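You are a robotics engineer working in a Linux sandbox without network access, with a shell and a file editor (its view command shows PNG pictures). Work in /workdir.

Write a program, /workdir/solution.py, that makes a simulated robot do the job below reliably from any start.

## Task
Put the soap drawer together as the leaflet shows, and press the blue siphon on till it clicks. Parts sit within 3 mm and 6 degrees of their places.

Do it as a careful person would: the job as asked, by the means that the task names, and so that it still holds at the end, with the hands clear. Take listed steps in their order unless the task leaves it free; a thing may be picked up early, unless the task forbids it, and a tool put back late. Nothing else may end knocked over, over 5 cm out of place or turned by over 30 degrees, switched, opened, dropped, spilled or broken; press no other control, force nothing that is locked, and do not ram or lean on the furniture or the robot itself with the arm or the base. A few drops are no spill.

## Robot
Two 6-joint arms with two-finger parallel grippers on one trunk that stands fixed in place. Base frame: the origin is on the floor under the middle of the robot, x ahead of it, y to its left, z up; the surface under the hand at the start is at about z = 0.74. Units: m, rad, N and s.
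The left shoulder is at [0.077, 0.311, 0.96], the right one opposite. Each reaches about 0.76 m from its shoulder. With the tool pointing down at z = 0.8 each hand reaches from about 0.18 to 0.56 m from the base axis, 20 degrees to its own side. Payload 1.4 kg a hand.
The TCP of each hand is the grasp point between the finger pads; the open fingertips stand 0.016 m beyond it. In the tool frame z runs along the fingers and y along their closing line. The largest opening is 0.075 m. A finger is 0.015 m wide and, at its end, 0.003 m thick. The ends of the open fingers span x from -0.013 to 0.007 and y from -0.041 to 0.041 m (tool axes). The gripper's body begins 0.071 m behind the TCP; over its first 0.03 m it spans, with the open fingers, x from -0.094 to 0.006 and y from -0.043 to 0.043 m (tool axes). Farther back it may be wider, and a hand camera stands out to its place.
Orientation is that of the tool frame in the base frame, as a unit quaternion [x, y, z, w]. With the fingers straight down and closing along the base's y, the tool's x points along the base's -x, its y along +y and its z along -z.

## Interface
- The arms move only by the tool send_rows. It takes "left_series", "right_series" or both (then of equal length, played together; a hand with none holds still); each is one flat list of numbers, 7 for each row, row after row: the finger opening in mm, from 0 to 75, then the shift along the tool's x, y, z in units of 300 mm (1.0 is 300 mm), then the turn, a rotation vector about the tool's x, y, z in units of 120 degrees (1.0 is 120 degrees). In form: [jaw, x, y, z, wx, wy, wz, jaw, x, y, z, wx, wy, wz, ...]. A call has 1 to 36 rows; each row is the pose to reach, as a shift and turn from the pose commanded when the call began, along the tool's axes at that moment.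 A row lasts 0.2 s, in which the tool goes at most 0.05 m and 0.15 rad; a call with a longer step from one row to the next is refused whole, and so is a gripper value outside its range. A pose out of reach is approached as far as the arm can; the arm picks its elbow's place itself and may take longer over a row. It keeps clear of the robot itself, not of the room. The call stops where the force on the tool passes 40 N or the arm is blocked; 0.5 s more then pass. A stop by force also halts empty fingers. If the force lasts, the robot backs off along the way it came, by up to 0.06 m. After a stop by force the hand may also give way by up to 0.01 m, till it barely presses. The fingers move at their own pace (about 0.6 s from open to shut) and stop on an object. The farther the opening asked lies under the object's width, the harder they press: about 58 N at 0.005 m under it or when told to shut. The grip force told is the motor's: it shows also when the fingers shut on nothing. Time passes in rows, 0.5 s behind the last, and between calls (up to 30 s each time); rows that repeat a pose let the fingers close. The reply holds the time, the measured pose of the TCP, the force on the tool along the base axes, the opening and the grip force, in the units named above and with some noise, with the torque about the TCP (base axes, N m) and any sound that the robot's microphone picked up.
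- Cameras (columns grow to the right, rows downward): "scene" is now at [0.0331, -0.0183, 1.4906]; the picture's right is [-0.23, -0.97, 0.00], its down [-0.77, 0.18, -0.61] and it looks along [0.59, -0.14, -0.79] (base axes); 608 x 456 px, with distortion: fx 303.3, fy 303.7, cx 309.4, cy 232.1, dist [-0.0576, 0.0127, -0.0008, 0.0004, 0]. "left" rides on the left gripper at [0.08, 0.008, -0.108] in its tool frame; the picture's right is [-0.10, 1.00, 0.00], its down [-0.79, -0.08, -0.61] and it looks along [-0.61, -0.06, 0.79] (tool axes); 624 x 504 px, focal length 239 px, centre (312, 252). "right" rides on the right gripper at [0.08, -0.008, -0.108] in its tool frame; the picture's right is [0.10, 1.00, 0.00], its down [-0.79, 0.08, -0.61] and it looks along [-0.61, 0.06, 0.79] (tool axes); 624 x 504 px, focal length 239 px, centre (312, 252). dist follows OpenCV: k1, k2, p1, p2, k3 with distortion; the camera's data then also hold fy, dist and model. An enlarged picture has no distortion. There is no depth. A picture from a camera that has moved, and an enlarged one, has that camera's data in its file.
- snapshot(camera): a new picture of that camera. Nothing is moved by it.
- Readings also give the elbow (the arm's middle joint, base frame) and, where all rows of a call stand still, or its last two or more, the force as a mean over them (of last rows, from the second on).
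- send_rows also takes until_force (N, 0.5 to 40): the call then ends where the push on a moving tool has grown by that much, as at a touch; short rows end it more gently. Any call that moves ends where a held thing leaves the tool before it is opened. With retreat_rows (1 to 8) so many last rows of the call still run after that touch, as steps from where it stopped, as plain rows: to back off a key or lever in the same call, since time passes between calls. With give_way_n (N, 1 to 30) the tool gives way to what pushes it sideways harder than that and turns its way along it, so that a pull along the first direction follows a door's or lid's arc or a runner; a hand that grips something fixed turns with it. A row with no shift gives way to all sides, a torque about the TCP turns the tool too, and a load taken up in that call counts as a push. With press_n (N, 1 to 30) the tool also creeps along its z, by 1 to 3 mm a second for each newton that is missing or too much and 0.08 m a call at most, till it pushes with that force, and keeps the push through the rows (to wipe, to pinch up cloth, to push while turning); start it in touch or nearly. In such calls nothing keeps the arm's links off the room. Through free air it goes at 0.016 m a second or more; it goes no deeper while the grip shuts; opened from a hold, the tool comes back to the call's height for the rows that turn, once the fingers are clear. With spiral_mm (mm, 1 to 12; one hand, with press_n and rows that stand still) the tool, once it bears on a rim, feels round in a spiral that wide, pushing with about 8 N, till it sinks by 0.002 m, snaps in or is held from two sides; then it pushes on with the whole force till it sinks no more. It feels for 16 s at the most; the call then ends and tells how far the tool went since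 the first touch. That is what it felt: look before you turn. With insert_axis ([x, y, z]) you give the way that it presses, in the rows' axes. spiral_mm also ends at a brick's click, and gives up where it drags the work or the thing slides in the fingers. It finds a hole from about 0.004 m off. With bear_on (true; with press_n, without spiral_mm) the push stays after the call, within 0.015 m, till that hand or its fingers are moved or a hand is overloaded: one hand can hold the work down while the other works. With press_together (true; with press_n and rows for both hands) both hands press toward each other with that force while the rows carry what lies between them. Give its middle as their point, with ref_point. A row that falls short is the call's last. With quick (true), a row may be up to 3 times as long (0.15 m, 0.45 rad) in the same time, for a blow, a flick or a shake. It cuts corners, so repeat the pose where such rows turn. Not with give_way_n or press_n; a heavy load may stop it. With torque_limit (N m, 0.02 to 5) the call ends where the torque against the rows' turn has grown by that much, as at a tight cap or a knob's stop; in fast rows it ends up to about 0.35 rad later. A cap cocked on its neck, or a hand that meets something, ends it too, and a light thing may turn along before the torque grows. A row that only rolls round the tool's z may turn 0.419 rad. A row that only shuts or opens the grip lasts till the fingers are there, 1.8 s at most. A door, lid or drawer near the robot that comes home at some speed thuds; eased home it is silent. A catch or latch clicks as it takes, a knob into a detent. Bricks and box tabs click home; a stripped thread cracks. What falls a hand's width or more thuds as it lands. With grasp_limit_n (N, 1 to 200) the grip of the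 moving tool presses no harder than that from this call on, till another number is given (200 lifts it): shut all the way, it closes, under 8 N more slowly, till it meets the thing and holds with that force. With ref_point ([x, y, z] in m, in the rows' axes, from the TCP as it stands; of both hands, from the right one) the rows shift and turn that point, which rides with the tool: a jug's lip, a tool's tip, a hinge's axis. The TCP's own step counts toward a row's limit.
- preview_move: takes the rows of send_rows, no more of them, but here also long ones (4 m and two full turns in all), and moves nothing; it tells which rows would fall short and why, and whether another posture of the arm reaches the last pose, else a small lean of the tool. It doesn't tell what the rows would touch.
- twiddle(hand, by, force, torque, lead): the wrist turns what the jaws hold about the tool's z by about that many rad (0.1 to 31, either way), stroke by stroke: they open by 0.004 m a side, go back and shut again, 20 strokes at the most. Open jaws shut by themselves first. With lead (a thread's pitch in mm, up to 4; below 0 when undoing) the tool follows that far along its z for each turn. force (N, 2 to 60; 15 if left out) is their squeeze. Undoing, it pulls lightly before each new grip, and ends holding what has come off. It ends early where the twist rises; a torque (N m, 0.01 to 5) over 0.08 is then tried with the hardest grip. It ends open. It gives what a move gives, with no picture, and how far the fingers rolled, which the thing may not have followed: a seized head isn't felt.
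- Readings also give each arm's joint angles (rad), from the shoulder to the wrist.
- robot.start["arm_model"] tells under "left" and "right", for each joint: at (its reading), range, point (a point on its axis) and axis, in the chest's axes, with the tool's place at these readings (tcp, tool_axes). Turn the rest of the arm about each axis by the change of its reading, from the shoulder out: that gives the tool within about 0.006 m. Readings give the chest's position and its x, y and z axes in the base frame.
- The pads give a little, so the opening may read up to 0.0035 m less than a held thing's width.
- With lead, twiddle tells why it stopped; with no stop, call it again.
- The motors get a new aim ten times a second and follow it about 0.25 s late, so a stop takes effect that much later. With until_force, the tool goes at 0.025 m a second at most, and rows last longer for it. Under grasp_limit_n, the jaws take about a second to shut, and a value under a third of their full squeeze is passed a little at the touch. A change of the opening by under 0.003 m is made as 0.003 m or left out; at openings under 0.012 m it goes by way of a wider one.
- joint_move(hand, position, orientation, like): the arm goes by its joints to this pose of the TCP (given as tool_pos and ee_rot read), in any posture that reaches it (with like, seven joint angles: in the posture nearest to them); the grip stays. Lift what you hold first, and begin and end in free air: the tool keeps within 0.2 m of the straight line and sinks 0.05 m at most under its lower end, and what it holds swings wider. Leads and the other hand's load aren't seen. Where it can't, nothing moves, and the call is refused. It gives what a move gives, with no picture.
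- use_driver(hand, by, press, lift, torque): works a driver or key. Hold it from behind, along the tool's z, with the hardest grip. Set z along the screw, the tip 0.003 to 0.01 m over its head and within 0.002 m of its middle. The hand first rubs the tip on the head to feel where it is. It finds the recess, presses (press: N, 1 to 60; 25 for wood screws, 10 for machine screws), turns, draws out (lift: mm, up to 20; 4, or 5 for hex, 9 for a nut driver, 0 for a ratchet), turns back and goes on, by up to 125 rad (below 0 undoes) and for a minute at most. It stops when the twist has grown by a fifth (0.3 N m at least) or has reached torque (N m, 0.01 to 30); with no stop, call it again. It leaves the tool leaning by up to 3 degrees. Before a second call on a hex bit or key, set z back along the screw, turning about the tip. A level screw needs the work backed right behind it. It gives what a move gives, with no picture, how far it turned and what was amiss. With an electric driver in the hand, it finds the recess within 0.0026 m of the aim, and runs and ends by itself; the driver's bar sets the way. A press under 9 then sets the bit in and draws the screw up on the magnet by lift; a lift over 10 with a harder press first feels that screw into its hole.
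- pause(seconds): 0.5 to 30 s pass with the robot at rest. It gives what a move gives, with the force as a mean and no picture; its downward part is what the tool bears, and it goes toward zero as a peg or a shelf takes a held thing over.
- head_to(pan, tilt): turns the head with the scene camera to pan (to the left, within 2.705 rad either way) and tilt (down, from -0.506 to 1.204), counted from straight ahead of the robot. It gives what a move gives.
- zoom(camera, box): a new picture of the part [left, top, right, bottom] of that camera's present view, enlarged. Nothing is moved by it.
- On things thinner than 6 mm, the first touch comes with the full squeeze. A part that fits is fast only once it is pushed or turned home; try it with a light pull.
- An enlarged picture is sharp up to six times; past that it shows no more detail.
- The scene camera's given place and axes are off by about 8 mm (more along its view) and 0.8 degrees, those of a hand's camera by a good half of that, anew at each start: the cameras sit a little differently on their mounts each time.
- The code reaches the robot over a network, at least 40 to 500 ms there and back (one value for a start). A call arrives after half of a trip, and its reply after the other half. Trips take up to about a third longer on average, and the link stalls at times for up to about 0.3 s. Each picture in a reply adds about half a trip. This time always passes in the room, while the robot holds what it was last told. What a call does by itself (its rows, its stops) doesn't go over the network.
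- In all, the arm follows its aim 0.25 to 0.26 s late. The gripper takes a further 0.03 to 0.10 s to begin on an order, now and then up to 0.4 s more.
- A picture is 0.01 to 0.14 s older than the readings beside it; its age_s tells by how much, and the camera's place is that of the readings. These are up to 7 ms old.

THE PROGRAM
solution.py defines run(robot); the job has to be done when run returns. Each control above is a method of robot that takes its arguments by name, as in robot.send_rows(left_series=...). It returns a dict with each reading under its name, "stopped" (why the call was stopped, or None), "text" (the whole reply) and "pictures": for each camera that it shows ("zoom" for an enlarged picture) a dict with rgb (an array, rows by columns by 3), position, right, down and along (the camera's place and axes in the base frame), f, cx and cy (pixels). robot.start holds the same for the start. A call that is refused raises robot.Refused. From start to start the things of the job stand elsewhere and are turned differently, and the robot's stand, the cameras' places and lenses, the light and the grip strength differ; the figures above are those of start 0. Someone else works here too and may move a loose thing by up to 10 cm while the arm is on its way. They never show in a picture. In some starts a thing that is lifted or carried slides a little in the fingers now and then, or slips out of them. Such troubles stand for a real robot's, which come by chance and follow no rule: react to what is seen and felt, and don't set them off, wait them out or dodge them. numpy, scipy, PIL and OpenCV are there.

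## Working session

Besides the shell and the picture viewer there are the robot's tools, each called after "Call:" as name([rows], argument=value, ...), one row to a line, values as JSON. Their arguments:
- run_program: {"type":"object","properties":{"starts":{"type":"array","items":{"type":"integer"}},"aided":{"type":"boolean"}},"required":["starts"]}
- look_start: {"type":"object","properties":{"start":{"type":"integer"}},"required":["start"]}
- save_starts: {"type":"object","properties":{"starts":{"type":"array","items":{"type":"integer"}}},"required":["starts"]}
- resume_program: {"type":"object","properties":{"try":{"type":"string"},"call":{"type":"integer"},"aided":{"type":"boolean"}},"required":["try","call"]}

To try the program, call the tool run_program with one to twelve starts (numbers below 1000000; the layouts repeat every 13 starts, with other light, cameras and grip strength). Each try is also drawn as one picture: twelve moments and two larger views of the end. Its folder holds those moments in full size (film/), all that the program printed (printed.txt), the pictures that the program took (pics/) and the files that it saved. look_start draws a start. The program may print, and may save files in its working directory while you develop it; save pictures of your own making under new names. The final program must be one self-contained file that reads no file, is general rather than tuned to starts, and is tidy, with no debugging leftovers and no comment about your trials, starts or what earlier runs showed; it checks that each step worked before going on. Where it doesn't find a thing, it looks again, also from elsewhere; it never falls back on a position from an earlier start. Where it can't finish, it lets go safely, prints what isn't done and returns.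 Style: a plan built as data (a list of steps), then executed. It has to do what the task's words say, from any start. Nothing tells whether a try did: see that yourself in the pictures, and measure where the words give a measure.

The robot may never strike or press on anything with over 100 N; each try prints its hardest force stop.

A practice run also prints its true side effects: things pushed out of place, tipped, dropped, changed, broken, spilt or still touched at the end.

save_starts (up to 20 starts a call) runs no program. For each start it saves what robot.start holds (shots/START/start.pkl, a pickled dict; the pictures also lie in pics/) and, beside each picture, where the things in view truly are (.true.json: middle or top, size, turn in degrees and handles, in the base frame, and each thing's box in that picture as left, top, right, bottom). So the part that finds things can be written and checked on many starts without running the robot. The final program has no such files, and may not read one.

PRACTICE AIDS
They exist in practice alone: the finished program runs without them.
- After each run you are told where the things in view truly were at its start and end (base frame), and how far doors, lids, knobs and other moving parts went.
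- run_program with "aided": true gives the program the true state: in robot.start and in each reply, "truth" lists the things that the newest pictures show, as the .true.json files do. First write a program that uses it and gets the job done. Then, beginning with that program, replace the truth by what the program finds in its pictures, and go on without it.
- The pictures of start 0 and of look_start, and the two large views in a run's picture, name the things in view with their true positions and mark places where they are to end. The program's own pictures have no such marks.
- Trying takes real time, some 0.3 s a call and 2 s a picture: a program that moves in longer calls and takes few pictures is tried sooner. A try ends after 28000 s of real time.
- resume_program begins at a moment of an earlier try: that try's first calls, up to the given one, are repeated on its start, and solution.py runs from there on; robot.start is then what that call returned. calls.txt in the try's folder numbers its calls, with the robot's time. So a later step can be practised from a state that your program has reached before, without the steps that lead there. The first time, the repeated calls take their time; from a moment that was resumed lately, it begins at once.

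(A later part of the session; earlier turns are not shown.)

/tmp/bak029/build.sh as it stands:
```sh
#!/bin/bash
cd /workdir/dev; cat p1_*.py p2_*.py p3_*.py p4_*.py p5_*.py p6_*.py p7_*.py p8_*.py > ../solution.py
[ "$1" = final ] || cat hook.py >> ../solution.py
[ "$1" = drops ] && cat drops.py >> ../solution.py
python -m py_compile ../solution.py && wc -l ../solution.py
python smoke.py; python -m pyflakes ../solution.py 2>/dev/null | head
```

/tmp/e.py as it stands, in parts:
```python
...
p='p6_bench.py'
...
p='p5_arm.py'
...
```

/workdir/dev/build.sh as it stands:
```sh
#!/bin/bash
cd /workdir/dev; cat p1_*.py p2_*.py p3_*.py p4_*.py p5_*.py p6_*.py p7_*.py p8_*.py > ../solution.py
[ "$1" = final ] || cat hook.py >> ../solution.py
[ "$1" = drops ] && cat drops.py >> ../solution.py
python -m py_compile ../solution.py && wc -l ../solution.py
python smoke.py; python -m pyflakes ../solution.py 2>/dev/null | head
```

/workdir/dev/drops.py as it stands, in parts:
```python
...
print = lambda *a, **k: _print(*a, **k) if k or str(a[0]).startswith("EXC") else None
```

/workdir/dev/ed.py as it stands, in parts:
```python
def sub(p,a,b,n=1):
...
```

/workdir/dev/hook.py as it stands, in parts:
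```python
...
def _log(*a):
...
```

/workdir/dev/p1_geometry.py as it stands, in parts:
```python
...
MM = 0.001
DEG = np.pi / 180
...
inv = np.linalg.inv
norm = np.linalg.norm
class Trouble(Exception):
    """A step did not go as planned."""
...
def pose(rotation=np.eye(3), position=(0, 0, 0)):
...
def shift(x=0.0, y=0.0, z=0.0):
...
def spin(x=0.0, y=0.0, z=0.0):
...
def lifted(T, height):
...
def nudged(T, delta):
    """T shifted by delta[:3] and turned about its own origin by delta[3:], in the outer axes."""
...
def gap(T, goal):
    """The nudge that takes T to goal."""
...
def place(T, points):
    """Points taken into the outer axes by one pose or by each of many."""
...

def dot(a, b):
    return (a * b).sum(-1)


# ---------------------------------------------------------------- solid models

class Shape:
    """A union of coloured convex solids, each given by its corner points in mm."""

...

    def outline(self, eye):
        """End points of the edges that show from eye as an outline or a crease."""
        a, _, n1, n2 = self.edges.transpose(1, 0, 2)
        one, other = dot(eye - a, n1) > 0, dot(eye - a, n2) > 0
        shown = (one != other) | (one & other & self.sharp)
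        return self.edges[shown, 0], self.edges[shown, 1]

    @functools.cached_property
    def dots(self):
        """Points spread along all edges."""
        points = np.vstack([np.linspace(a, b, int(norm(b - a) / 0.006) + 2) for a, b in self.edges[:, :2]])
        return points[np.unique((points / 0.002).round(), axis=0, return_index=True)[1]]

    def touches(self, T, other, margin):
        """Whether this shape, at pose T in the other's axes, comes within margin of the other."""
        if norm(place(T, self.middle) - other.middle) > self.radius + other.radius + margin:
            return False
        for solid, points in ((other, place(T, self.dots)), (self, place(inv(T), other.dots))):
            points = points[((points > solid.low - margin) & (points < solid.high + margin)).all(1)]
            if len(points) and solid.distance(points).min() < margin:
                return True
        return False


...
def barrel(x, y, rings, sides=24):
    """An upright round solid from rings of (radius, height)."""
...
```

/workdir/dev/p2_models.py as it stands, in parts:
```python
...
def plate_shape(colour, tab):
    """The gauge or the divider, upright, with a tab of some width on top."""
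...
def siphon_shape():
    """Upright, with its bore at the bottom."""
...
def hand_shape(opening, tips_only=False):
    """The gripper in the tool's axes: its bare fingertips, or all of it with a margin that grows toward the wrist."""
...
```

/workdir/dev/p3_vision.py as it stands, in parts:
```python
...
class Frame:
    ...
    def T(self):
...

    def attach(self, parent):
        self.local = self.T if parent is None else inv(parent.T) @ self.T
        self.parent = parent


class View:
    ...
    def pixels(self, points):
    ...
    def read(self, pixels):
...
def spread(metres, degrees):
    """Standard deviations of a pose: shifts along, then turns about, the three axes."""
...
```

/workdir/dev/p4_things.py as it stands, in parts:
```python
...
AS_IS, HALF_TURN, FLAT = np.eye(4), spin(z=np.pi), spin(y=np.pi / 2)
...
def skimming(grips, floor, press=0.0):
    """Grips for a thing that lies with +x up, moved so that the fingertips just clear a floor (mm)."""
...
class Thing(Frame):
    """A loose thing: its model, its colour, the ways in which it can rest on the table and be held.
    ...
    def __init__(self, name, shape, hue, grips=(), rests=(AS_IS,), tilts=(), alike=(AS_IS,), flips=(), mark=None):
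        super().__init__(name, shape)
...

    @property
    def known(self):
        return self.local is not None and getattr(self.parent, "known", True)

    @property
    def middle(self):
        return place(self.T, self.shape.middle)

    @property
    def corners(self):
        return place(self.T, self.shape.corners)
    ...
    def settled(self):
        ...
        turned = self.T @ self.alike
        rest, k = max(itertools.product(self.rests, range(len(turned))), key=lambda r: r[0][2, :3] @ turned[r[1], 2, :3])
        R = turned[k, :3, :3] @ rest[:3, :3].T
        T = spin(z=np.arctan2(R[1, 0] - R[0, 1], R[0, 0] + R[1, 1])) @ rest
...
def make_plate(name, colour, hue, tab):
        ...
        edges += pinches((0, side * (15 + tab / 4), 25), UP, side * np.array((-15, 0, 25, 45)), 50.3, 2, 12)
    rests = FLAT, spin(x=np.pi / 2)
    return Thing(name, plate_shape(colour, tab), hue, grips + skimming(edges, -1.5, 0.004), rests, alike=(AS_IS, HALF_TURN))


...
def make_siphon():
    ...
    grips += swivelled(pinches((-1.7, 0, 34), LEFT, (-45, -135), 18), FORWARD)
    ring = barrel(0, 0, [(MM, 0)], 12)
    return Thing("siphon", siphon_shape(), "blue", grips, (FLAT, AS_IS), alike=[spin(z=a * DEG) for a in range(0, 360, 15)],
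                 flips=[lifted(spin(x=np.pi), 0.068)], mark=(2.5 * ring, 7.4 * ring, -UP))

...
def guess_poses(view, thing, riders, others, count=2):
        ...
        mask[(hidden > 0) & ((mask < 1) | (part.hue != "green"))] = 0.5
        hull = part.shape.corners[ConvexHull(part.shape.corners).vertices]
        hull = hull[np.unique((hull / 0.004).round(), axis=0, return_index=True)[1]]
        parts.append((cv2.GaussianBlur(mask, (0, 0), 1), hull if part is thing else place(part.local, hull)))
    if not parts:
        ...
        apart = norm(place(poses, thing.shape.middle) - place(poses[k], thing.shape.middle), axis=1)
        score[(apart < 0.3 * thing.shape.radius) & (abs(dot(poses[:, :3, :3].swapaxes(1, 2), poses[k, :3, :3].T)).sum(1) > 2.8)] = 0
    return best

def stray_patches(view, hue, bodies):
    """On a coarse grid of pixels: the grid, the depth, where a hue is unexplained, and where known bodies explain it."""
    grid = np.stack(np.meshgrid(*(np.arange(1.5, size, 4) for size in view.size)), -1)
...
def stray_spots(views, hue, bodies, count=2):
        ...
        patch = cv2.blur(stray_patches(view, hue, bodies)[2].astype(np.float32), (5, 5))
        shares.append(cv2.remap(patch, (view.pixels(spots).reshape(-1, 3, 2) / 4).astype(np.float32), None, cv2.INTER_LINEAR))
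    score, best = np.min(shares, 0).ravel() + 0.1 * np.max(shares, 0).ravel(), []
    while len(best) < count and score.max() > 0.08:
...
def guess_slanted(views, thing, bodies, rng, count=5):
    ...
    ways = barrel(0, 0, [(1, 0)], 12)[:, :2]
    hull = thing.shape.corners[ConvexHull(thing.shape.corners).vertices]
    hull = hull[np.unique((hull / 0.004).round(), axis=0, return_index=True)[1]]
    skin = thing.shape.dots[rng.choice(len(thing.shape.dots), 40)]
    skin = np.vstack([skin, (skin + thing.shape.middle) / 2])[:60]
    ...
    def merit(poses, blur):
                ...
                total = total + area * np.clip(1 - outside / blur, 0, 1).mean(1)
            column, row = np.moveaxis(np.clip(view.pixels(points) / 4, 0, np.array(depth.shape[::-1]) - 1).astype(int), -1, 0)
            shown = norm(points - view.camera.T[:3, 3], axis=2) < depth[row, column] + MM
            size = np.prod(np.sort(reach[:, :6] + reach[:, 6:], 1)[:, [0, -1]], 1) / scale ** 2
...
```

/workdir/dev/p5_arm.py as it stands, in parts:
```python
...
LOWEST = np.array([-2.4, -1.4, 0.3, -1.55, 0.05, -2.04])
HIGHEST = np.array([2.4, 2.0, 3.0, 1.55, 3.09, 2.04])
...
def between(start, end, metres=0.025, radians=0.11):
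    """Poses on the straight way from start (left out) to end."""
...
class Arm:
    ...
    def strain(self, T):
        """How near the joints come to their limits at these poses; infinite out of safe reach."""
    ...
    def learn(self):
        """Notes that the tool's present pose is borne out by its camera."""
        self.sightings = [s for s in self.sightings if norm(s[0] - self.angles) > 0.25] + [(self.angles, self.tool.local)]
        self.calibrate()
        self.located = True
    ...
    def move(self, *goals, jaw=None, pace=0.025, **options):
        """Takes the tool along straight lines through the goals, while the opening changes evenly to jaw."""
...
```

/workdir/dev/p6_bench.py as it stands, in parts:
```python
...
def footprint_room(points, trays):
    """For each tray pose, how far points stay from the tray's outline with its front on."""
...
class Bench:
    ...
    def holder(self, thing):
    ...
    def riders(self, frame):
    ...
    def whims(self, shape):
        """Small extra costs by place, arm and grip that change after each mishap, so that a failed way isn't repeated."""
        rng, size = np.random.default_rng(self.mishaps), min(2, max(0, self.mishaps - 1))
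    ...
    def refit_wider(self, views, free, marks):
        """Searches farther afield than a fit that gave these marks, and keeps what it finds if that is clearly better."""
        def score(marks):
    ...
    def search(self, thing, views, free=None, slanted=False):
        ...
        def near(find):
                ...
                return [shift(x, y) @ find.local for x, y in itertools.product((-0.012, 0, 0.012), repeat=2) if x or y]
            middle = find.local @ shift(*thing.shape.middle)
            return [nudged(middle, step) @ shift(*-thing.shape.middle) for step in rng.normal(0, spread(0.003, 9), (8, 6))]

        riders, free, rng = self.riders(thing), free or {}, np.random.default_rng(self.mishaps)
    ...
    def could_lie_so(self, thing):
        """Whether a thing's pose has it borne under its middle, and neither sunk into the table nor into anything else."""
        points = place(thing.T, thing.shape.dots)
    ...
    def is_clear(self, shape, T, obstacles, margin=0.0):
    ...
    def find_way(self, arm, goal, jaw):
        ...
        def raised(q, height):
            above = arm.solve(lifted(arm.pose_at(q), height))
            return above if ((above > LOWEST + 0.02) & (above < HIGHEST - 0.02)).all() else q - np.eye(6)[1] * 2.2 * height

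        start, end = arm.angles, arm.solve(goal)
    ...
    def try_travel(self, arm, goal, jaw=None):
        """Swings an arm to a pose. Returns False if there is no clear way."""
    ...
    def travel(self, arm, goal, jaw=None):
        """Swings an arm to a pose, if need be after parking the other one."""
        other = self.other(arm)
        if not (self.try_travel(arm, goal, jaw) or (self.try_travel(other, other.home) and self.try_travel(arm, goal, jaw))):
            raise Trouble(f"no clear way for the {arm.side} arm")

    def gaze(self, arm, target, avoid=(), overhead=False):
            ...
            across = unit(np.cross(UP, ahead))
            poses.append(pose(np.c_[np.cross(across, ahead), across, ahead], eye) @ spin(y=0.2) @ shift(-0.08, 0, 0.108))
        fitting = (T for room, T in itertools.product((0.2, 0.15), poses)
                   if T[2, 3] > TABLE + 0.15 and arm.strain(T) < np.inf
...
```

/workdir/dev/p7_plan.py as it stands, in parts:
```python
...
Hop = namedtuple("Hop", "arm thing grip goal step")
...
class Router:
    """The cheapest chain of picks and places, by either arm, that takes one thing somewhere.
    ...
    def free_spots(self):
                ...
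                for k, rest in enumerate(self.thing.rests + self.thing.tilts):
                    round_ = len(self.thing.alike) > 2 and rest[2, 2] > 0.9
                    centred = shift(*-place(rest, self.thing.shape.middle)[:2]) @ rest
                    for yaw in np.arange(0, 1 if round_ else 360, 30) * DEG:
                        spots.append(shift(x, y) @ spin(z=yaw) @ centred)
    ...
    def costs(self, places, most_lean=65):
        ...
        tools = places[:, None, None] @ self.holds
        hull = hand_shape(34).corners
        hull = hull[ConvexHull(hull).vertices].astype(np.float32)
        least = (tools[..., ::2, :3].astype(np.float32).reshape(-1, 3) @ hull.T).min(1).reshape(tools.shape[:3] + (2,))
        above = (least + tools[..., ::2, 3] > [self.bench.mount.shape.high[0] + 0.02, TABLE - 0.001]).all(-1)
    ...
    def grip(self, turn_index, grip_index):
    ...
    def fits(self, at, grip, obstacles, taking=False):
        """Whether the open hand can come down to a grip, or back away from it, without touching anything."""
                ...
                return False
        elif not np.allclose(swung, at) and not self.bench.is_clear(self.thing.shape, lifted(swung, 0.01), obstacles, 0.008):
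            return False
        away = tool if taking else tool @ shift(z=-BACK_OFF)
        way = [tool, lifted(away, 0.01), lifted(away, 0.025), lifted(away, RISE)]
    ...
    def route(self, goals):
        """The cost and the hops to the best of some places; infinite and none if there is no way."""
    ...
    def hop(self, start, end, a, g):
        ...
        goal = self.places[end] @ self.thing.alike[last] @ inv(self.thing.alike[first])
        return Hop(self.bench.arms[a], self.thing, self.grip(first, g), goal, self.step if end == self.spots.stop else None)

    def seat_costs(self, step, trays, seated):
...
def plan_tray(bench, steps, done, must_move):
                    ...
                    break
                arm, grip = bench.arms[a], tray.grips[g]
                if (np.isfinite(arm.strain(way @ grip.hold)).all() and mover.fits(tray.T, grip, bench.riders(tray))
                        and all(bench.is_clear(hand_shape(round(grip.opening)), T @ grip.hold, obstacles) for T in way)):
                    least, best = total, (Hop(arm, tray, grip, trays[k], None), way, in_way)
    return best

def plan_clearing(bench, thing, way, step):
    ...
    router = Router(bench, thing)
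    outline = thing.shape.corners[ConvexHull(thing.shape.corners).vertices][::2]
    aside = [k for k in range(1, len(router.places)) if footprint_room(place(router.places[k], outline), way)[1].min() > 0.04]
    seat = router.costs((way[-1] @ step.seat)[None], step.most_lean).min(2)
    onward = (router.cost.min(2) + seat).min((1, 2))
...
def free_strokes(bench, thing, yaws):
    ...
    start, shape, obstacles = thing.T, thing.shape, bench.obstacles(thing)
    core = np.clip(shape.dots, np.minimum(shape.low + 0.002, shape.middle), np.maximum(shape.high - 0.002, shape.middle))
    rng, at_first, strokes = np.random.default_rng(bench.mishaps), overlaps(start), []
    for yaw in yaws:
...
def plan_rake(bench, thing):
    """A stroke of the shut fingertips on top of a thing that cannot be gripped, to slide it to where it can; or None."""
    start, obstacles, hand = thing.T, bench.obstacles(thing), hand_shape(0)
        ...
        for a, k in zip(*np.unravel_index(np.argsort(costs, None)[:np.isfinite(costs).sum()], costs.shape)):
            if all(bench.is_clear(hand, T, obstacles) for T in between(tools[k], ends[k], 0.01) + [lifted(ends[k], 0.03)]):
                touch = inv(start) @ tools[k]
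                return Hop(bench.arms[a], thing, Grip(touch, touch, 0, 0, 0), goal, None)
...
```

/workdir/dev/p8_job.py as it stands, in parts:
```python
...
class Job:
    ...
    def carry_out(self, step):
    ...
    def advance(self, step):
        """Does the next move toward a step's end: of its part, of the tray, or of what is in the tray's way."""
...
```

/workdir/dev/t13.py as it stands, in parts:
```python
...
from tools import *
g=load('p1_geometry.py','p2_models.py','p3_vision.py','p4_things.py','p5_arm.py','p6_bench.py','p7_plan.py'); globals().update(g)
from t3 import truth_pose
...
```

```bash
cd /workdir/dev; cat p8*.py; cat hook.py; cat smoke.py
```

```text
# ---------------------------------------------------------------- doing the job

PLAN = [Step("gauge", shift(0.05, 0.02925, 0.0035), gates=(0.0515,), most_lean=50),
        Step("divider", shift(0, -0.02925, 0.0035), gates=(0.0515,), most_lean=50),
        Step("siphon", shift(-0.04, -0.02925, 0.007), gates=(0.029,), most_lean=22, click=True),
        Step("cover", shift(-0.061, -0.02925, 0.046), gates=(0.029, 0.009), most_lean=45),
        Step("front", shift(-0.136, 0, 0), gates=(0.052,), most_lean=45, snug=0.002)]
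MOST_HOPS, MOST_MISHAPS, MOST_DRAGS = 25, 10, 3


class Job:
    """Carries out the steps, one pick and place at a time, each planned from what the cameras have just shown."""

    def __init__(self, robot):
        self.bench = Bench(robot)
        self.tray, self.tray_placed, self.drags, self.clicked = self.bench.tray, False, 0, False
        for arm in self.bench.arms:
            arm.find_own_fingers()

    def sits_right(self, step):
        """Whether a part was last seen within 3 mm and 6 degrees of its seat, and has clicked if it has to."""
        thing = self.bench.things[step.part]
        if thing.parent is not self.tray or (step.click and not self.clicked):
            return False
        seats = self.tray.T @ step.seat @ thing.alike
        angle = min(norm(gap(thing.T, seat)[3:]) for seat in seats) if len(seats) < 3 else np.arccos(min(1, thing.T[2, 2]))
        return norm(thing.middle - place(seats[0], thing.shape.middle)) < 0.003 and angle < 6 * DEG

    def carry_out(self, step):
        thing = self.bench.things[step.part]
        self.bench.mishaps = self.drags = hops = 0
        while not thing.seated:
            hops += 1
            if hops > MOST_HOPS or self.bench.mishaps > MOST_MISHAPS:
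                raise Trouble(f"the {step.part} would not go in")
            try:
                self.bench.survey([self.tray, thing])
                self.advance(step)
            except Trouble as trouble:
                print(f"{step.part}: {trouble}")
                self.recover()

    def advance(self, step):
        """Does the next move toward a step's end: of its part, of the tray, or of what is in the tray's way."""
        bench, thing, index = self.bench, self.bench.things[step.part], [s.part for s in PLAN].index(step.part)
        held = next((other for other in bench.known if bench.holder(other)), None)
        if held and held.doubts > 1:
            return self.put_away(held)
        cost, hops = Router(bench, thing, step).route([-1]) if held in (None, thing) else (np.inf, [])
        if not held and (cost > 12 or not self.tray_placed) and self.drags < MOST_DRAGS:
            drag = plan_tray(bench, PLAN[index:], PLAN[:index], not hops)
            self.tray_placed = drag is None
            if drag and not drag[2]:
                return self.drag(*drag[:2])
            if drag:
                blocker = drag[2][0]
                hops = plan_clearing(bench, blocker, drag[1], next(s for s in PLAN if s.part == blocker.name)) or hops
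        if not hops:
            bench.mishaps += 1
            hops = Router(bench, held or thing).route(slice(1, None))[1]
        if hops:
            self.hop(hops[0])
        elif held:
            self.put_away(held)
        else:
            self.rake(thing)

    def recover(self):
        """Raises the hands after a mishap, and opens them unless they hold a part."""
        self.bench.mishaps += 1
        for arm in self.bench.arms:
            for thing in self.bench.riders(arm.tool):
                if arm.opening < 1:
                    self.bench.lose(thing)
            if arm.tool.T[2, 3] < TABLE + 0.14:
                with contextlib.suppress(Trouble):
                    if not self.bench.riders(arm.tool):
                        arm.grip(max(arm.jaw, arm.opening + 10))
                    arm.rise(RISE)

    def finish(self):
        """Sets down whatever is still held and takes the hands away."""
        for arm in self.bench.arms:
            try:
                for thing in self.bench.riders(arm.tool):
                    self.put_away(thing)
                self.bench.travel(arm, arm.home)
            except Trouble as trouble:
                print(f"clearing up: {trouble}")

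    # ------------------------------------------------------------ the hands' work

    def hop(self, hop):
        arm, thing = hop[:2]
        watcher = self.post_watcher(hop)
        on_peg = hop.step and hop.step.click and thing.parent is self.tray
        if not self.bench.holder(thing):
            height = 0.065 if thing.slanted or self.bench.in_tray(thing.middle) else 0.03
            self.close_on(hop)
            self.note_held(hop)
            if not on_peg:
                arm.rise(height)
                self.check(arm, [thing])
        if not hop.step:
            return self.set_down(hop, watcher)
        seat = min(hop.step.seat @ thing.alike, key=lambda T: norm(gap(self.tray.T @ T, hop.goal)[3:]))
        if not on_peg:
            self.thread(hop, seat, watcher)
        self.push_home(hop, seat, watcher)

    def post_watcher(self, hop):
        """Aims the idle hand's camera at the place where a hop ends."""
        watcher = self.bench.other(hop.arm)
        tools = np.array([hop.thing.T @ hop.grip.take, hop.goal @ hop.grip.hold])
        ends = hop.arm.solve(np.vstack([tools, lifted(tools, RISE)]))
        postures = np.vstack([ends, np.linspace(*ends[2:], 5)[1:-1]])
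        self.bench.gaze(watcher, place(hop.goal, hop.thing.shape.middle), postures)
        self.bench.look(watcher, self.tray.corners)
        return watcher

    def steer(self, arm, aim, needed, watcher=None, tolerance=0.003, tries=3):
        """Brings a hand down till the pictures show it at the pose that aim() gives."""
        for _ in range(tries):
            if arm.settle(aim()):
                raise Trouble(f"the {arm.side} hand met something")
            self.check(arm, needed, watcher)
            miss = gap(arm.tool.T, aim())
            if norm(miss[:3] * [1, 1, 0.4]) + 0.025 * norm(miss[3:]) < tolerance:
                return

    def check(self, arm, needed, watcher=None, threaded=False):
        """Looks at what is near the hand, and makes sure that the needed things are there."""
        near = np.vstack([place(thing.T, thing.shape.dots) for thing in needed])
        far = norm(near - arm.tool.T[:3, 3], axis=1)
        lost = self.bench.look(arm, near[far < far.min() + 0.09], watcher, threaded)
        for thing in [] if threaded else needed:
            unsure = thing.flips and thing.evidence < SURE and not self.bench.riders(thing)
            if unsure and thing.parent is not self.tray and self.bench.tell_ends(thing, self.bench.views):
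                raise Trouble(f"the {thing.name} is the other way round")
            thing.doubts = thing.doubts + 1 if thing in lost else 0
            if thing.doubts:
                self.bench.doubt(thing)
                raise Trouble(f"the {thing.name} is not where it was")

    def come_down(self, hop):
        arm, thing, grip = hop[:3]
        self.bench.travel(arm, lifted(thing.T @ grip.take, RISE), grip.opening)
        self.check(arm, [thing])
        self.steer(arm, lambda: lifted(thing.T @ grip.take, 0.03), [thing])
        self.steer(arm, lambda: thing.T @ grip.take, [thing], tolerance=0.002)

    def close_on(self, hop):
        """Comes down on a thing and shuts the fingers on it."""
        arm, thing, grip = hop[:3]
        self.come_down(hop)
        take = thing.T @ grip.take
        if grip.press:
            arm.move(lifted(take, -grip.press), touching=True, pace=0.003)
        if grip.slide:
            arm.move(lifted(slid_in(take, grip), -0.003), touching=True, pace=0.004)
            arm.move(lifted(slid_in(take, grip), 0.009), jaw=grip.width, touching=True, pace=0.0015)
        arm.grip(0)
        if thing.name == "front" and thing.T[2, 2] > 0.9 and arm.opening > grip.width + 3:
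            # The fingertips have caught the channel on its back.
            arm.grip(grip.opening)
            arm.settle(lifted(take, 0.005))
            arm.grip(0)
        if not max(1, grip.width - 3.7) < arm.opening < grip.width + (5 if thing is self.tray else 1.7):
            if thing.parent is self.tray or thing.slanted:
                thing.berth = None
                self.bench.lose(thing)
            raise Trouble(f"the fingers shut to {arm.opening:.1f} mm on the {thing.name}")

    def note_held(self, hop):
        """Puts a thing in the hand on the map, centred and squared up between the fingers."""
        arm, thing, grip = hop[:3]
        off = gap(grip.hold, inv(thing.T) @ arm.tool.T) * np.allclose(grip.take, grip.hold)
        across = grip.hold[:3, 1]
        hold = nudged(grip.hold, np.r_[off[:3] - across * (off[:3] @ across), across * (off[3:] @ across)])
        thing.parent, thing.local, thing.slanted, thing.berth = arm.tool, inv(hold), False, None

    def let_go(self, hop, in_tray=None):
        """Opens the fingers and backs away from a thing that stays on the table, or at a pose in the tray."""
        arm, thing, grip = hop[:3]
        arm.grip(min(grip.opening, grip.width + 14))
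        thing.parent, thing.local = (None, thing.settled()) if in_tray is None else (self.tray, in_tray)
        arm.rise(RISE - BACK_OFF, BACK_OFF)

    def set_down(self, hop, watcher):
        arm, thing = hop[:2]
        self.bench.travel(arm, lifted(hop.goal, 0.03) @ inv(thing.local))
        self.check(arm, [thing], watcher)
        self.steer(arm, lambda: lifted(hop.goal, 0.006) @ inv(thing.local), [thing], watcher)
        arm.move(lifted(hop.goal, -0.002) @ inv(thing.local), touching=True, pace=0.004)
        self.let_go(hop)

    def put_away(self, thing):
        """Lowers a held thing by feel, on a free spot if there is one, and lets it go to be looked for afresh."""
        arm, router = self.bench.holder(thing), Router(self.bench, thing)
        with contextlib.suppress(Trouble):
            for hop in router.route(router.spots)[1][:1]:
                self.bench.travel(arm, lifted(hop.goal, 0.03) @ inv(thing.local))
            arm.move(lifted(arm.tool.T, TABLE - thing.corners[:, 2].min()), pace=0.005, until_force=15)
        arm.grip(arm.opening + 20)
        self.bench.lose(thing)
        arm.rise(RISE - BACK_OFF, BACK_OFF)

    def drag(self, hop, way):
        """Slides the tray along the table by one of its walls."""
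        self.drags += 1
        self.post_watcher(hop)
        self.close_on(hop)
        hold = inv(self.tray.T) @ hop.arm.tool.T
        try:
            hop.arm.move(*(lifted(way, 0.002) @ hold), hop.goal @ hold, touching=True)
        finally:
            self.tray.local = hop.arm.tool.T @ inv(hold)
            self.let_go(hop)
        self.tray_placed = True

    def rake(self, thing):
        """Presses the shut fingertips lightly on a thing and draws it along."""
        hop = plan_rake(self.bench, thing)
        if hop is None:
            self.bench.lose(thing)
            raise Trouble(f"no way to pick up the {thing.name}")
        self.post_watcher(hop)
        self.come_down(hop)
        hop.arm.move(lifted(thing.T @ hop.grip.take, -0.011), touching=True, pace=0.003)
        hop.arm.move(lifted(hop.goal @ hop.grip.take, -0.011), touching=True, pace=0.005)
        thing.local = hop.goal
        self.bench.lose(thing)
        hop.arm.rise(RISE)

    def thread(self, hop, seat, watcher):
        """Lines a held part up over its seat and lowers it through each gate in turn."""
        arm, thing = hop[:2]
        needed = [thing, self.tray]

        def aim(height, x=0.0):
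            return self.tray.T @ shift(x, 0, height) @ seat @ inv(thing.local)

        thing.berth = self.tray, seat
        self.bench.travel(arm, aim(hop.step.gates[0] + 0.022))
        if norm(gap(watcher.tool.T, watcher.home)[:3]) < 0.03:
            self.post_watcher(hop)
        self.check(arm, needed, watcher)
        for gate in hop.step.gates:
            for _ in range(5):
                self.steer(arm, lambda: aim(gate + 0.004), needed, watcher, 0.0011)
                arm.move(aim(gate - 0.009, hop.step.snug), touching=True, pace=0.004)
                self.check(arm, needed, watcher, threaded=True)
                if gap(aim(gate), arm.tool.T)[2] < -0.005:
                    break
            else:
                raise Trouble(f"the {thing.name} does not thread in")

    def push_home(self, hop, seat, watcher):
        """Slides a threaded part down, lightly or till it clicks, lets go and sees how it sits."""
        arm, thing = hop[:2]
        home = self.tray.T @ seat @ inv(thing.local)
        arm.heard_click = False
        free = self.slide_down(arm, home, (self.tray.T @ seat)[:3, 3], 0.009 if hop.step.click else 0.003)
        if free and hop.step.click:
            self.press(arm, home)
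        self.check(arm, [thing, self.tray], watcher, threaded=True)
        height = max(0, gap(self.tray.T @ seat, thing.T)[2] - 0.002)
        self.let_go(hop, lifted(seat, height))
        self.check(arm, [thing, self.tray], watcher, threaded=True)
        self.bench.find_height(thing, seat, height)
        thing.seated = self.sits_right(hop.step)

    def slide_down(self, arm, home, foot, near):
        """Lowers a threaded part, tilting it about its foot where it binds. Returns whether it came near home."""
        for tilt in np.array([0, 0, 3, -3]) * DEG:
            height = gap(home, arm.tool.T)[2]
            if tilt:
                rocked = shift(*foot) @ spin(*tilt * home[:3, 1]) @ shift(*-foot) @ home
                arm.move(lifted(rocked, height + 0.003), touching=True)
            way = [lifted(rocked, max(0.002, height - 0.015))] if tilt else []
            arm.move(*way, lifted(home, min(0.002, height)), lifted(home, -0.004), touching=True, pace=0.006, until_force=18)
            if gap(home, arm.tool.T)[2] < near:
                return True
        arm.move(lifted(home, gap(home, arm.tool.T)[2] + 0.003), touching=True)
        return False

    def press(self, arm, home):
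        """Presses till a click is heard. The joints are soft: the farther down the hand is sent, the harder it pushes."""
        for depth in np.arange(0.008, 0.05, 0.004):
            if arm.heard_click or arm.move(lifted(home, -depth), touching=True, pace=0.002):
                break
        self.clicked |= arm.heard_click
        arm.move(home, touching=True)


def run(robot):
    job = Job(robot)
    try:
        for step in PLAN:
            job.carry_out(step)
    except Trouble as trouble:
        print(trouble)
    job.finish()
    for step in PLAN:
        if not job.bench.things[step.part].seated:
            print(f"not done: the {step.part} is not in its place")


# ======== dev logging (not part of the final program)
import time as _time, pickle as _pickle, traceback as _tb, sys as _sys
np.set_printoptions(precision=1, suppress=True, linewidth=220)
_LOG = open("log.txt", "w")
_S = dict(n=0, calls=0, t0=_time.time(), job=None, rec=[], truth={})
def _log(*a):
    print(*a, file=_LOG, flush=True)
def _g(v):
    return "[" + " ".join(f"{x:.1f}" for x in np.r_[v[:3] / MM, v[3:] / DEG]) + "]"
def _overlay(view, sel, bodies):
    im = np.clip((view.rgb / 255.) ** .8 * 255, 0, 255).astype(np.uint8).copy()
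    for b in sel:
        if not view.inside(view.pixels(place(b.T, b.shape.dots))).any(): continue
        p = Probe(view, b, bodies, 5, count=500)
        for u, a in zip(p.pixels, p.agreement()):
            cv2.circle(im, tuple(int(round(x)) for x in u * 8), 6, (0, 255, 0) if a > .4 else (255, 0, 0), -1, cv2.LINE_AA, 3)
    return im
def _save(bench, views, tag):
    _S["n"] += 1
    st = {f.name: (f.parent.name if f.parent else None, f.local) for f in list(bench.things.values()) + [a.tool for a in bench.arms] + [a.camera for a in bench.arms]}
    _S["rec"].append(dict(n=_S["n"], tag=tag, state=st, flags={t.name: (t.slanted, t.seated, t.dropped_at, t.evidence) for t in bench.things.values()}, opening=[a.opening for a in bench.arms], read=[a.reading for a in bench.arms], truth=dict(_S["truth"]),
                          views=[dict(cam=v.camera.name, f=v.f, centre=v.centre, jpg=cv2.imencode(".jpg", v.rgb[..., ::-1], [1, 95])[1]) for v in views]))
    return _S["n"]
class _Robot:
    def __init__(s, r): s.r = r; s.start = r.start; s.Refused = r.Refused
    def __getattr__(s, k):
        def call(**kw):
            rep = getattr(s.r, k)(**kw); _S["calls"] += 1
            if rep.get("truth"): _S["truth"].update(rep["truth"] if isinstance(rep["truth"], dict) else {})
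            if k not in ("zoom", "snapshot"):
                txt = [l for l in rep["text"].splitlines() if not l.startswith(("left", "right", "chest", "head", "time_s"))]
                if rep["stopped"] or any(w in rep["text"].lower() for w in ("click", "sound", "thud", "heard")): _log("   !!", _S["calls"], f"t{rep['time_s']:.0f}", " | ".join(txt)[:300].replace("; the commanded pose is now the measured one", ""))
            return rep
        return call
def _wrap(cls, name, before=None, after=None):
    f = getattr(cls, name)
    def w(self, *a, **k):
        b = before(self, *a, **k) if before else None
        r = f(self, *a, **k)
        if after: after(self, r, b, *a, **k)
        return r
    setattr(cls, name, w)
def _hopdesc(h):
    h = h
    l = lambda T: int(np.arccos(min(1, -T[2, 2])) / DEG)
    return f"{h.thing.name}/{h.arm.side} lean {l(h.thing.T @ h.grip.take)}>{l(h.goal @ h.grip.hold)} w{h.grip.width:.0f}{'' if np.allclose(h.grip.take, h.grip.hold) else ' SCOOP' if h.grip.slide else ' SWIVEL'}{' RAKE' if not h.grip.width else ''}{' SLANT' if h.thing.slanted else ''}{' tray' if h.step else ''} from {(h.thing.T[:3, 3] / MM).round()} to {(h.goal[:3, 3] / MM).round()}"
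def _after_look(self, r, b, arm, *a, **k):
    n = _save(self, self.views, "look")
    s = f"  look#{n} c{_S['calls']} {arm.side[0]} tool{_g(gap(b[0], arm.tool.T))} " + " ".join(f"{t.name[:2]}{a:.2f}/{c}" for t, (a, c) in self.marks.items() if c > 10 and (c > 99 or a < .5 or t.parent is arm.tool or len(self.marks) < 3))
    for t in self.riders(arm.tool):
        s += f" slid{_g(gap(b[1][t], t.local))}"
        for st in PLAN:
            if st.part == t.name and norm(t.middle - place(self.tray.T, st.seat[:3, 3])) < .15:
                seat = min(st.seat @ t.alike, key=lambda T: norm(gap(T, inv(self.tray.T) @ t.T)[3:]))
                s += f" seat{_g(gap(seat, inv(self.tray.T) @ t.T))}"
    _log(s + (" LOST " + ",".join(t.name for t in r) if r else ""))
_wrap(Bench, "look", lambda self, arm, *a, **k: (arm.tool.T.copy(), {t: t.local for t in self.things.values()}), _after_look)
_wrap(Bench, "take_in_table", None, lambda self, r, b, *a: _log(f"  table#{_save(self, r, 'table')} c{_S['calls']} known", [t.name[:2] for t in self.known]))
def _where(bench, t):
    s = f"{(t.middle / MM).round().astype(int).tolist()} up{np.round(t.T[2, :3], 1).tolist()}{' on ' + t.parent.name if t.parent else ''}{' slant' if t.slanted else ''}"
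    if t is not bench.tray and bench.in_tray(t.middle): s += f" INTRAY{(place(inv(bench.tray.T), t.middle)[:2] / MM).round().astype(int).tolist()}"
    return s.replace(", ", ",")
_wrap(Bench, "search", None, lambda self, r, b, t, *a, **k: _log("FOUND" if k.get("slanted") else "  search", t.name, r and _where(self, t), k.get("slanted") and "#%d" % _save(self, a[0], "drop") or ""))
_wrap(Arm, "send", None, lambda self, r, b, cmds, jaws, *a, **k: _log(f"   send c{_S['calls']} {self.side[0]} n{len(cmds)} jaw{self.opening:.1f} read-cmd{_g(gap(cmds[-1], self.reading))} F{np.array(self.reply[self.side + '_contact_force'])}") if (k.get("touching") or r) else None)
_wrap(Arm, "find_own_fingers", lambda self: self.camera.local, lambda self, r, b: _log("fingers", self.side, r, _g(gap(b, self.camera.local))))
for _n in ("come_down", "set_down", "drag", "thread", "push_home"):
    _wrap(Job, _n, (lambda n: lambda self, h, *a, **k: _log(f"{n.replace('come_down', 'close_on')} c{_S['calls']} t{h.arm.reply['time_s']:.0f}", _hopdesc(h) if n in ("come_down",) else ""))(_n))
_wrap(Job, "__init__", None, lambda self, r, b, *a: _S.update(job=self))
_wrap(Job, "carry_out", lambda self, st: _log("STEP", st.part), lambda self, r, b, st: _log("DONE", st.part, _g(gap(st.seat, self.bench.things[st.part].local))))
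_wrap(Bench, "anchor", None, lambda self, r, b: _log("  anchor", self.tray.T[:2, 3] / MM, [a.errors / np.r_[[DEG] * 6, [MM] * 3] for a in self.arms]))
_wrap(Job, "recover", lambda self: _log("RECOVER", _sys.exc_info()[1]))
_run = run
def run(robot):
    try:
        _run(_Robot(robot))
    except Exception as e:
        _log(_tb.format_exc()); print("EXC", repr(e)[:150])
    _log("calls", _S["calls"], "real", round(_time.time() - _S["t0"]), "cpu", round(_time.process_time()))
    _pickle.dump(_S["rec"], open("rec.pkl", "wb"))
import pickle,runpy,os,numpy as np,cv2
os.chdir('/tmp')
S=pickle.load(open('/workdir/shots/0/start.pkl','rb'))
class Stop(BaseException): pass
class R:
    start=S; Refused=type('Refused',(Exception,),{}); n=0
    def rep(s,**k):
        s.n+=1
        if s.n>14: raise Stop
        return dict(S,stopped=None,text='',**k)
    def send_rows(s,**k): return s.rep()
    def snapshot(s,camera): return s.rep()
    def zoom(s,camera,box):
        p=dict(S['pictures'][camera]); l,t,r,b=box; k=624/(r-l)
        p['rgb']=cv2.warpAffine(p['rgb'],np.array([[k,0,-l*k],[0,k,-t*k]]),(624,504)); p['f']*=k; p['cx']=(p['cx']-l)*k; p['cy']=(p['cy']-t)*k
        return s.rep(pictures={'zoom':p})
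try: runpy.run_path('/workdir/solution.py')['run'](R())
except Stop: print('smoke ok')
```

```bash
cd /workdir/dev; cp -r /workdir/dev /workdir/dev_backup_031 2>/dev/null; awk 'length>120 {print FILENAME":"FNR": "length}' p[1-8]_*.py | tr '\n' ' '; echo
cat > unused.py <<'E'
import ast,sys,collections
src=''.join(open(f).read() for f in sorted(__import__('glob').glob('/workdir/dev/p[1-8]_*.py')))
t=ast.parse(src)
loads=collections.Counter(); attrs=collections.Counter()
for n in ast.walk(t):
    if isinstance(n,ast.Name) and isinstance(n.ctx,ast.Load): loads[n.id]+=1
    if isinstance(n,ast.Attribute) and isinstance(n.ctx,ast.Load): attrs[n.attr]+=1
for n in t.body:
    names=[]
    if isinstance(n,(ast.FunctionDef,ast.ClassDef)): names=[n.name]
    if isinstance(n,ast.Assign): names=[x.id for tg in n.targets for x in ast.walk(tg) if isinstance(x,ast.Name)]
    if isinstance(n,(ast.Import,ast.ImportFrom)): names=[a.asname or a.name for a in n.names]
    for k in names:
        if not loads[k]: print('unused global',k)
    if isinstance(n,ast.ClassDef):
        for m in n.body:
            if isinstance(m,ast.FunctionDef) and not attrs[m.name] and not m.name.startswith('__'): print('unused method',n.name,m.name)
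for n in ast.walk(t):
    if isinstance(n,ast.Attribute) and isinstance(n.ctx,ast.Store) and not attrs[n.attr]: print('unused attr',n.attr)
    if isinstance(n,ast.FunctionDef):
        st={x.id for x in ast.walk(n) if isinstance(x,ast.Name) and isinstance(x.ctx,ast.Store)}|{a.arg for a in n.args.args}
        ld={x.id for x in ast.walk(n) if isinstance(x,ast.Name) and isinstance(x.ctx,ast.Load)}
        for k in st-ld-{'_','self'}: print('unused local',n.name,k)
E
python unused.py; cat ed.py; cat sm.sh; du -sh /workdir /workdir/dev_backup_031; df -h /workdir | tail -1
```

```text
p4_things.py:98: 121 p4_things.py:125: 124 p4_things.py:157: 124 p4_things.py:248: 132 p4_things.py:253: 121 p4_things.py:269: 126 p4_things.py:304: 126 p5_arm.py:102: 122 p6_bench.py:72: 122 p6_bench.py:98: 122 p6_bench.py:214: 123 p6_bench.py:245: 123 p6_bench.py:419: 123 p6_bench.py:456: 125 p6_bench.py:469: 121 p7_plan.py:98: 125 p7_plan.py:161: 124 p7_plan.py:216: 121 p7_plan.py:225: 126 p7_plan.py:238: 121 p7_plan.py:255: 121 p7_plan.py:275: 123 p8_job.py:28: 123 p8_job.py:283: 125 p8_job.py:290: 122 
unused method Frame attach
unused global run
def sub(p,a,b,n=1):
    s=open(p).read(); assert a in s,(p,a); open(p,'w').write(s.replace(a,b,n))
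def between(p,a,b,new):
    s=open(p).read(); i=s.index(a); j=s.index(b,i) if b else len(s); open(p,'w').write(s[:i]+new+s[j:])
#!/bin/bash
# compact summary of logs
for d in /workdir/runs/$1*; do echo "== $(basename $d)"; grep -E '^(close_on|drag|FOUND|FAILED|DONE|RECOVER|calls)|!!|Error|Trouble:' $d/log.txt | grep -v -e 'heard: snap' -e 'RECOVER it slipped' | sed -E 's/ (from|to) \[[^]]*\]//g; s/close_on c[0-9]+ t[0-9]+ //; s/^drag.*/drag/; s/^DONE (..).*/OK-\1/; s/ lean /:/; s/stopped in row [0-9]+ //; s/ +/ /g; s/.*forced drop.*/DROP/; s/.*left the tool.*/SLIP/; s/\/(l|r)(eft|ight)/\/\1/; s/^FOUND [a-z]+/@/; s/RECOVER (the )?/R:/; s/-0\.0/0/g; s/0\.0/0/g' | cut -c1-110 | uniq -c | sed -E 's/^ +1 //; s/^ +([0-9]+) /\1x /' | tr '\n' ';'; echo; done
12G	/workdir
/dev/vda        252G   13G   69G  16% /
```

```bash
cd /workdir/dev; cat > tidy1.py <<'E'
from ed import sub, between
P1,P3,P4,P5,P6,P7,P8='p1_geometry.py','p3_vision.py','p4_things.py','p5_arm.py','p6_bench.py','p7_plan.py','p8_job.py'
sub(P1,'''    @functools.cached_property
    def dots(self):
        """Points spread along all edges."""
        points = np.vstack([np.linspace(a, b, int(norm(b - a) / 0.006) + 2) for a, b in self.edges[:, :2]])
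        return points[np.unique((points / 0.002).round(), axis=0, return_index=True)[1]]
''','''    @functools.cached_property
    def dots(self):
        """Points spread along all edges."""
        points = [np.linspace(a, b, int(norm(b - a) / 0.006) + 2) for a, b in self.edges[:, :2]]
        return thinned(np.vstack(points), 0.002)

    @functools.cached_property
    def hull(self):
        """The outermost corners."""
        return self.corners[ConvexHull(self.corners).vertices]
''')
sub(P1,'''def dot(a, b):
    return (a * b).sum(-1)
''','''def dot(a, b):
    return (a * b).sum(-1)


def thinned(points, cell):
    """One of the points from each cell of a grid."""
    return points[np.unique((points / cell).round(), axis=0, return_index=True)[1]]
''')
sub(P3,'''
    def attach(self, parent):
        self.local = self.T if parent is None else inv(parent.T) @ self.T
        self.parent = parent
''','')
sub(P4,'''        rest, k = max(itertools.product(self.rests, range(len(turned))), key=lambda r: r[0][2, :3] @ turned[r[1], 2, :3])
''','''        pairs = itertools.product(self.rests, range(len(turned)))
        rest, k = max(pairs, key=lambda pair: pair[0][2, :3] @ turned[pair[1], 2, :3])
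''')
sub(P4,'''    rests = FLAT, spin(x=np.pi / 2)
    return Thing(name, plate_shape(colour, tab), hue, grips + skimming(edges, -1.5, 0.004), rests, alike=(AS_IS, HALF_TURN))
''','''    grips += skimming(edges, -1.5, 0.004)
    return Thing(name, plate_shape(colour, tab), hue, grips, (FLAT, spin(x=np.pi / 2)), alike=(AS_IS, HALF_TURN))
''')
sub(P4,'''    ring = barrel(0, 0, [(MM, 0)], 12)
    return Thing("siphon", siphon_shape(), "blue", grips, (FLAT, AS_IS), alike=[spin(z=a * DEG) for a in range(0, 360, 15)],
''','''    ring, rolls = barrel(0, 0, [(MM, 0)], 12), [spin(z=a * DEG) for a in range(0, 360, 15)]
    return Thing("siphon", siphon_shape(), "blue", grips, (FLAT, AS_IS), alike=rolls,
''')
sub(P4,'''        hull = part.shape.corners[ConvexHull(part.shape.corners).vertices]
        hull = hull[np.unique((hull / 0.004).round(), axis=0, return_index=True)[1]]
''','''        hull = thinned(part.shape.hull, 0.004)
''')
sub(P4,'''    hull = thing.shape.corners[ConvexHull(thing.shape.corners).vertices]
    hull = hull[np.unique((hull / 0.004).round(), axis=0, return_index=True)[1]]
''','''    hull = thinned(thing.shape.hull, 0.004)
''')
sub(P4,'''        score[(apart < 0.3 * thing.shape.radius) & (abs(dot(poses[:, :3, :3].swapaxes(1, 2), poses[k, :3, :3].T)).sum(1) > 2.8)] = 0
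''','''        parallel = abs(dot(poses[:, :3, :3].swapaxes(1, 2), poses[k, :3, :3].T)).sum(1) > 2.8
        score[(apart < 0.3 * thing.shape.radius) & parallel] = 0
''')
sub(P4,'''"""On a coarse grid of pixels: the grid, the depth, where a hue is unexplained, and where known bodies explain it."""''','''"""A coarse grid of pixels, and on it: the depth, where a hue is unexplained, and where bodies explain it."""''')
sub(P4,'''        shares.append(cv2.remap(patch, (view.pixels(spots).reshape(-1, 3, 2) / 4).astype(np.float32), None, cv2.INTER_LINEAR))
''','''        cells = (view.pixels(spots).reshape(-1, 3, 2) / 4).astype(np.float32)
        shares.append(cv2.remap(patch, cells, None, cv2.INTER_LINEAR))
''')
sub(P4,'''            column, row = np.moveaxis(np.clip(view.pixels(points) / 4, 0, np.array(depth.shape[::-1]) - 1).astype(int), -1, 0)
''','''            cells = np.clip(view.pixels(points) / 4, 0, np.array(depth.shape[::-1]) - 1).astype(int)
            column, row = cells[..., 0], cells[..., 1]
''')
sub(P5,'''        self.sightings = [s for s in self.sightings if norm(s[0] - self.angles) > 0.25] + [(self.angles, self.tool.local)]
''','''        elsewhere = [(q, seen) for q, seen in self.sightings if norm(q - self.angles) > 0.25]
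        self.sightings = elsewhere + [(self.angles, self.tool.local)]
''')
sub(P6,'''"""Small extra costs by place, arm and grip that change after each mishap, so that a failed way isn't repeated."""''','''"""Small extra costs by place, arm and grip that change after each mishap, so that another way is tried."""''')
sub(P6,'''"""Searches farther afield than a fit that gave these marks, and keeps what it finds if that is clearly better."""''','''"""Searches farther afield than a fit that gave these marks, and keeps what is clearly better."""''')
sub(P6,'''            middle = find.local @ shift(*thing.shape.middle)
            return [nudged(middle, step) @ shift(*-thing.shape.middle) for step in rng.normal(0, spread(0.003, 9), (8, 6))]
''','''            middle, steps = find.local @ shift(*thing.shape.middle), rng.normal(0, spread(0.003, 9), (8, 6))
            return [nudged(middle, step) @ shift(*-thing.shape.middle) for step in steps]
''')
sub(P6,'''"""Whether a thing's pose has it borne under its middle, and neither sunk into the table nor into anything else."""''','''"""Whether a thing's pose has it borne under its middle, and not sunk into the table or anything else."""''')
sub(P6,'''            return above if ((above > LOWEST + 0.02) & (above < HIGHEST - 0.02)).all() else q - np.eye(6)[1] * 2.2 * height
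''','''            in_range = ((above > LOWEST + 0.02) & (above < HIGHEST - 0.02)).all()
            return above if in_range else q - np.eye(6)[1] * 2.2 * height
''')
sub(P6,'''        other = self.other(arm)
        if not (self.try_travel(arm, goal, jaw) or (self.try_travel(other, other.home) and self.try_travel(arm, goal, jaw))):
            raise Trouble(f"no clear way for the {arm.side} arm")
''','''        if self.try_travel(arm, goal, jaw):
            return
        other = self.other(arm)
        if not (self.try_travel(other, other.home) and self.try_travel(arm, goal, jaw)):
            raise Trouble(f"no clear way for the {arm.side} arm")
''')
sub(P6,'''            poses.append(pose(np.c_[np.cross(across, ahead), across, ahead], eye) @ spin(y=0.2) @ shift(-0.08, 0, 0.108))
''','''            aimed = pose(np.c_[np.cross(across, ahead), across, ahead], eye)
            poses.append(aimed @ spin(y=0.2) @ shift(-0.08, 0, 0.108))
''')
sub(P7,'''        hull = hand_shape(34).corners
        hull = hull[ConvexHull(hull).vertices].astype(np.float32)
''','''        hull = hand_shape(34).hull.astype(np.float32)
''')
sub(P7,'''        elif not np.allclose(swung, at) and not self.bench.is_clear(self.thing.shape, lifted(swung, 0.01), obstacles, 0.008):
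            return False
''','''        elif not np.allclose(swung, at):
            if not self.bench.is_clear(self.thing.shape, lifted(swung, 0.01), obstacles, 0.008):
                return False
''')
sub(P7,'''        return Hop(self.bench.arms[a], self.thing, self.grip(first, g), goal, self.step if end == self.spots.stop else None)
''','''        step = self.step if end == self.spots.stop else None
        return Hop(self.bench.arms[a], self.thing, self.grip(first, g), goal, step)
''')
sub(P7,'''                arm, grip = bench.arms[a], tray.grips[g]
                if (np.isfinite(arm.strain(way @ grip.hold)).all() and mover.fits(tray.T, grip, bench.riders(tray))
                        and all(bench.is_clear(hand_shape(round(grip.opening)), T @ grip.hold, obstacles) for T in way)):
''','''                arm, grip = bench.arms[a], tray.grips[g]
                hand, tools = hand_shape(round(grip.opening)), way @ grip.hold
                if (np.isfinite(arm.strain(tools)).all() and mover.fits(tray.T, grip, bench.riders(tray))
                        and all(bench.is_clear(hand, T, obstacles) for T in tools)):
''')
sub(P7,'''    outline = thing.shape.corners[ConvexHull(thing.shape.corners).vertices][::2]
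    aside = [k for k in range(1, len(router.places)) if footprint_room(place(router.places[k], outline), way)[1].min() > 0.04]
''','''    outlines = place(router.places, thing.shape.hull[::2])
    aside = [k for k, outline in enumerate(outlines) if k and footprint_room(outline, way)[1].min() > 0.04]
''')
sub(P7,'''    core = np.clip(shape.dots, np.minimum(shape.low + 0.002, shape.middle), np.maximum(shape.high - 0.002, shape.middle))
''','''    core = shape.dots.clip(np.minimum(shape.low + 0.002, shape.middle), np.maximum(shape.high - 0.002, shape.middle))
''')
sub(P7,'''"""A stroke of the shut fingertips on top of a thing that cannot be gripped, to slide it to where it can; or None."""''','''"""A stroke of the shut fingertips on top of a thing that slides it to where it can be gripped; or None."""''')
sub(P7,'''            if all(bench.is_clear(hand, T, obstacles) for T in between(tools[k], ends[k], 0.01) + [lifted(ends[k], 0.03)]):
''','''            stroke = between(tools[k], ends[k], 0.01) + [lifted(ends[k], 0.03)]
            if all(bench.is_clear(hand, T, obstacles) for T in stroke):
''')
sub(P8,'''        seats = self.tray.T @ step.seat @ thing.alike
        angle = min(norm(gap(thing.T, seat)[3:]) for seat in seats) if len(seats) < 3 else np.arccos(min(1, thing.T[2, 2]))
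''','''        seats = self.tray.T @ step.seat @ thing.alike
        if thing.round:
            angle = np.arccos(min(1, thing.T[2, 2]))
        else:
            angle = min(norm(gap(thing.T, seat)[3:]) for seat in seats)
''')
sub(P7,'''                    round_ = len(self.thing.alike) > 2 and rest[2, 2] > 0.9
''','''                    on_end = self.thing.round and rest[2, 2] > 0.9
''')
sub(P7,'1 if round_ else 360','1 if on_end else 360')
sub(P4,'''    @property
    def middle(self):
        return place(self.T, self.shape.middle)
''','''    @property
    def round(self):
        return len(self.alike) > 2

    @property
    def middle(self):
        return place(self.T, self.shape.middle)
''')
sub(P8,'''            height = gap(home, arm.tool.T)[2]
            if tilt:
                rocked = shift(*foot) @ spin(*tilt * home[:3, 1]) @ shift(*-foot) @ home
                arm.move(lifted(rocked, height + 0.003), touching=True)
            way = [lifted(rocked, max(0.002, height - 0.015))] if tilt else []
            arm.move(*way, lifted(home, min(0.002, height)), lifted(home, -0.004), touching=True, pace=0.006, until_force=18)
''','''            height = gap(home, arm.tool.T)[2]
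            way = [lifted(home, min(0.002, height)), lifted(home, -0.004)]
            if tilt:
                rocked = shift(*foot) @ spin(*tilt * home[:3, 1]) @ shift(*-foot) @ home
                arm.move(lifted(rocked, height + 0.003), touching=True)
                way.insert(0, lifted(rocked, max(0.002, height - 0.015)))
            arm.move(*way, touching=True, pace=0.006, until_force=18)
''')
sub(P8,'''"""Presses till a click is heard. The joints are soft: the farther down the hand is sent, the harder it pushes."""''','''"""Presses till a click is heard. The joints are soft: the lower the hand is sent, the harder it pushes."""''')
# safe ending
sub(P8,'''        arm, router = self.bench.holder(thing), Router(self.bench, thing)
        with contextlib.suppress(Trouble):
            for hop in router.route(router.spots)[1][:1]:
                self.bench.travel(arm, lifted(hop.goal, 0.03) @ inv(thing.local))
            arm.move(''','''        arm = self.bench.holder(thing)
        with contextlib.suppress(Trouble):
            if self.tray.known:
                router = Router(self.bench, thing)
                for hop in router.route(router.spots)[1][:1]:
                    self.bench.travel(arm, lifted(hop.goal, 0.03) @ inv(thing.local))
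        with contextlib.suppress(Trouble):
            arm.move(''')
E
python tidy1.py; awk 'length>120 {print FILENAME":"FNR": "length}' p[1-8]_*.py; python unused.py; ./build.sh
```

```text
unused global run
2185 ../solution.py
smoke ok
```

```bash
cd /workdir/dev; cat > tidy2.py <<'E'
from ed import sub
P8='p8_job.py'
sub(P8,'''    def carry_out(self, step):
        thing =''','''    def carry_out(self, step):
        """Works toward a step's end till its part is seen to sit right. After any mishap it looks and plans afresh."""
        thing =''')
sub(P8,'''                self.advance(step)
            except Trouble as trouble:
''','''                self.advance(step)
            except Exception as trouble:
''')
sub(P8,'''            except Trouble as trouble:
                print(f"clearing up: {trouble}")
''','''            except Exception as trouble:
                print(f"clearing up: {trouble}")
''')
sub(P8,'''    def hop(self, hop):
''','''    def hop(self, hop):
        """Picks a thing up, unless it is in the hand already, and takes it to its seat or to a spot on the table."""
''')
sub('hook.py','''lambda self: _log("RECOVER", _sys.exc_info()[1]))''','''lambda self: _log("RECOVER", _sys.exc_info()[1] if isinstance(_sys.exc_info()[1], Trouble) else _tb.format_exc()))''')
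E
python tidy2.py; awk 'length>120 {print FILENAME":"FNR": "length}' p[1-8]_*.py; ./build.sh
```

```text
2187 ../solution.py
smoke ok
```

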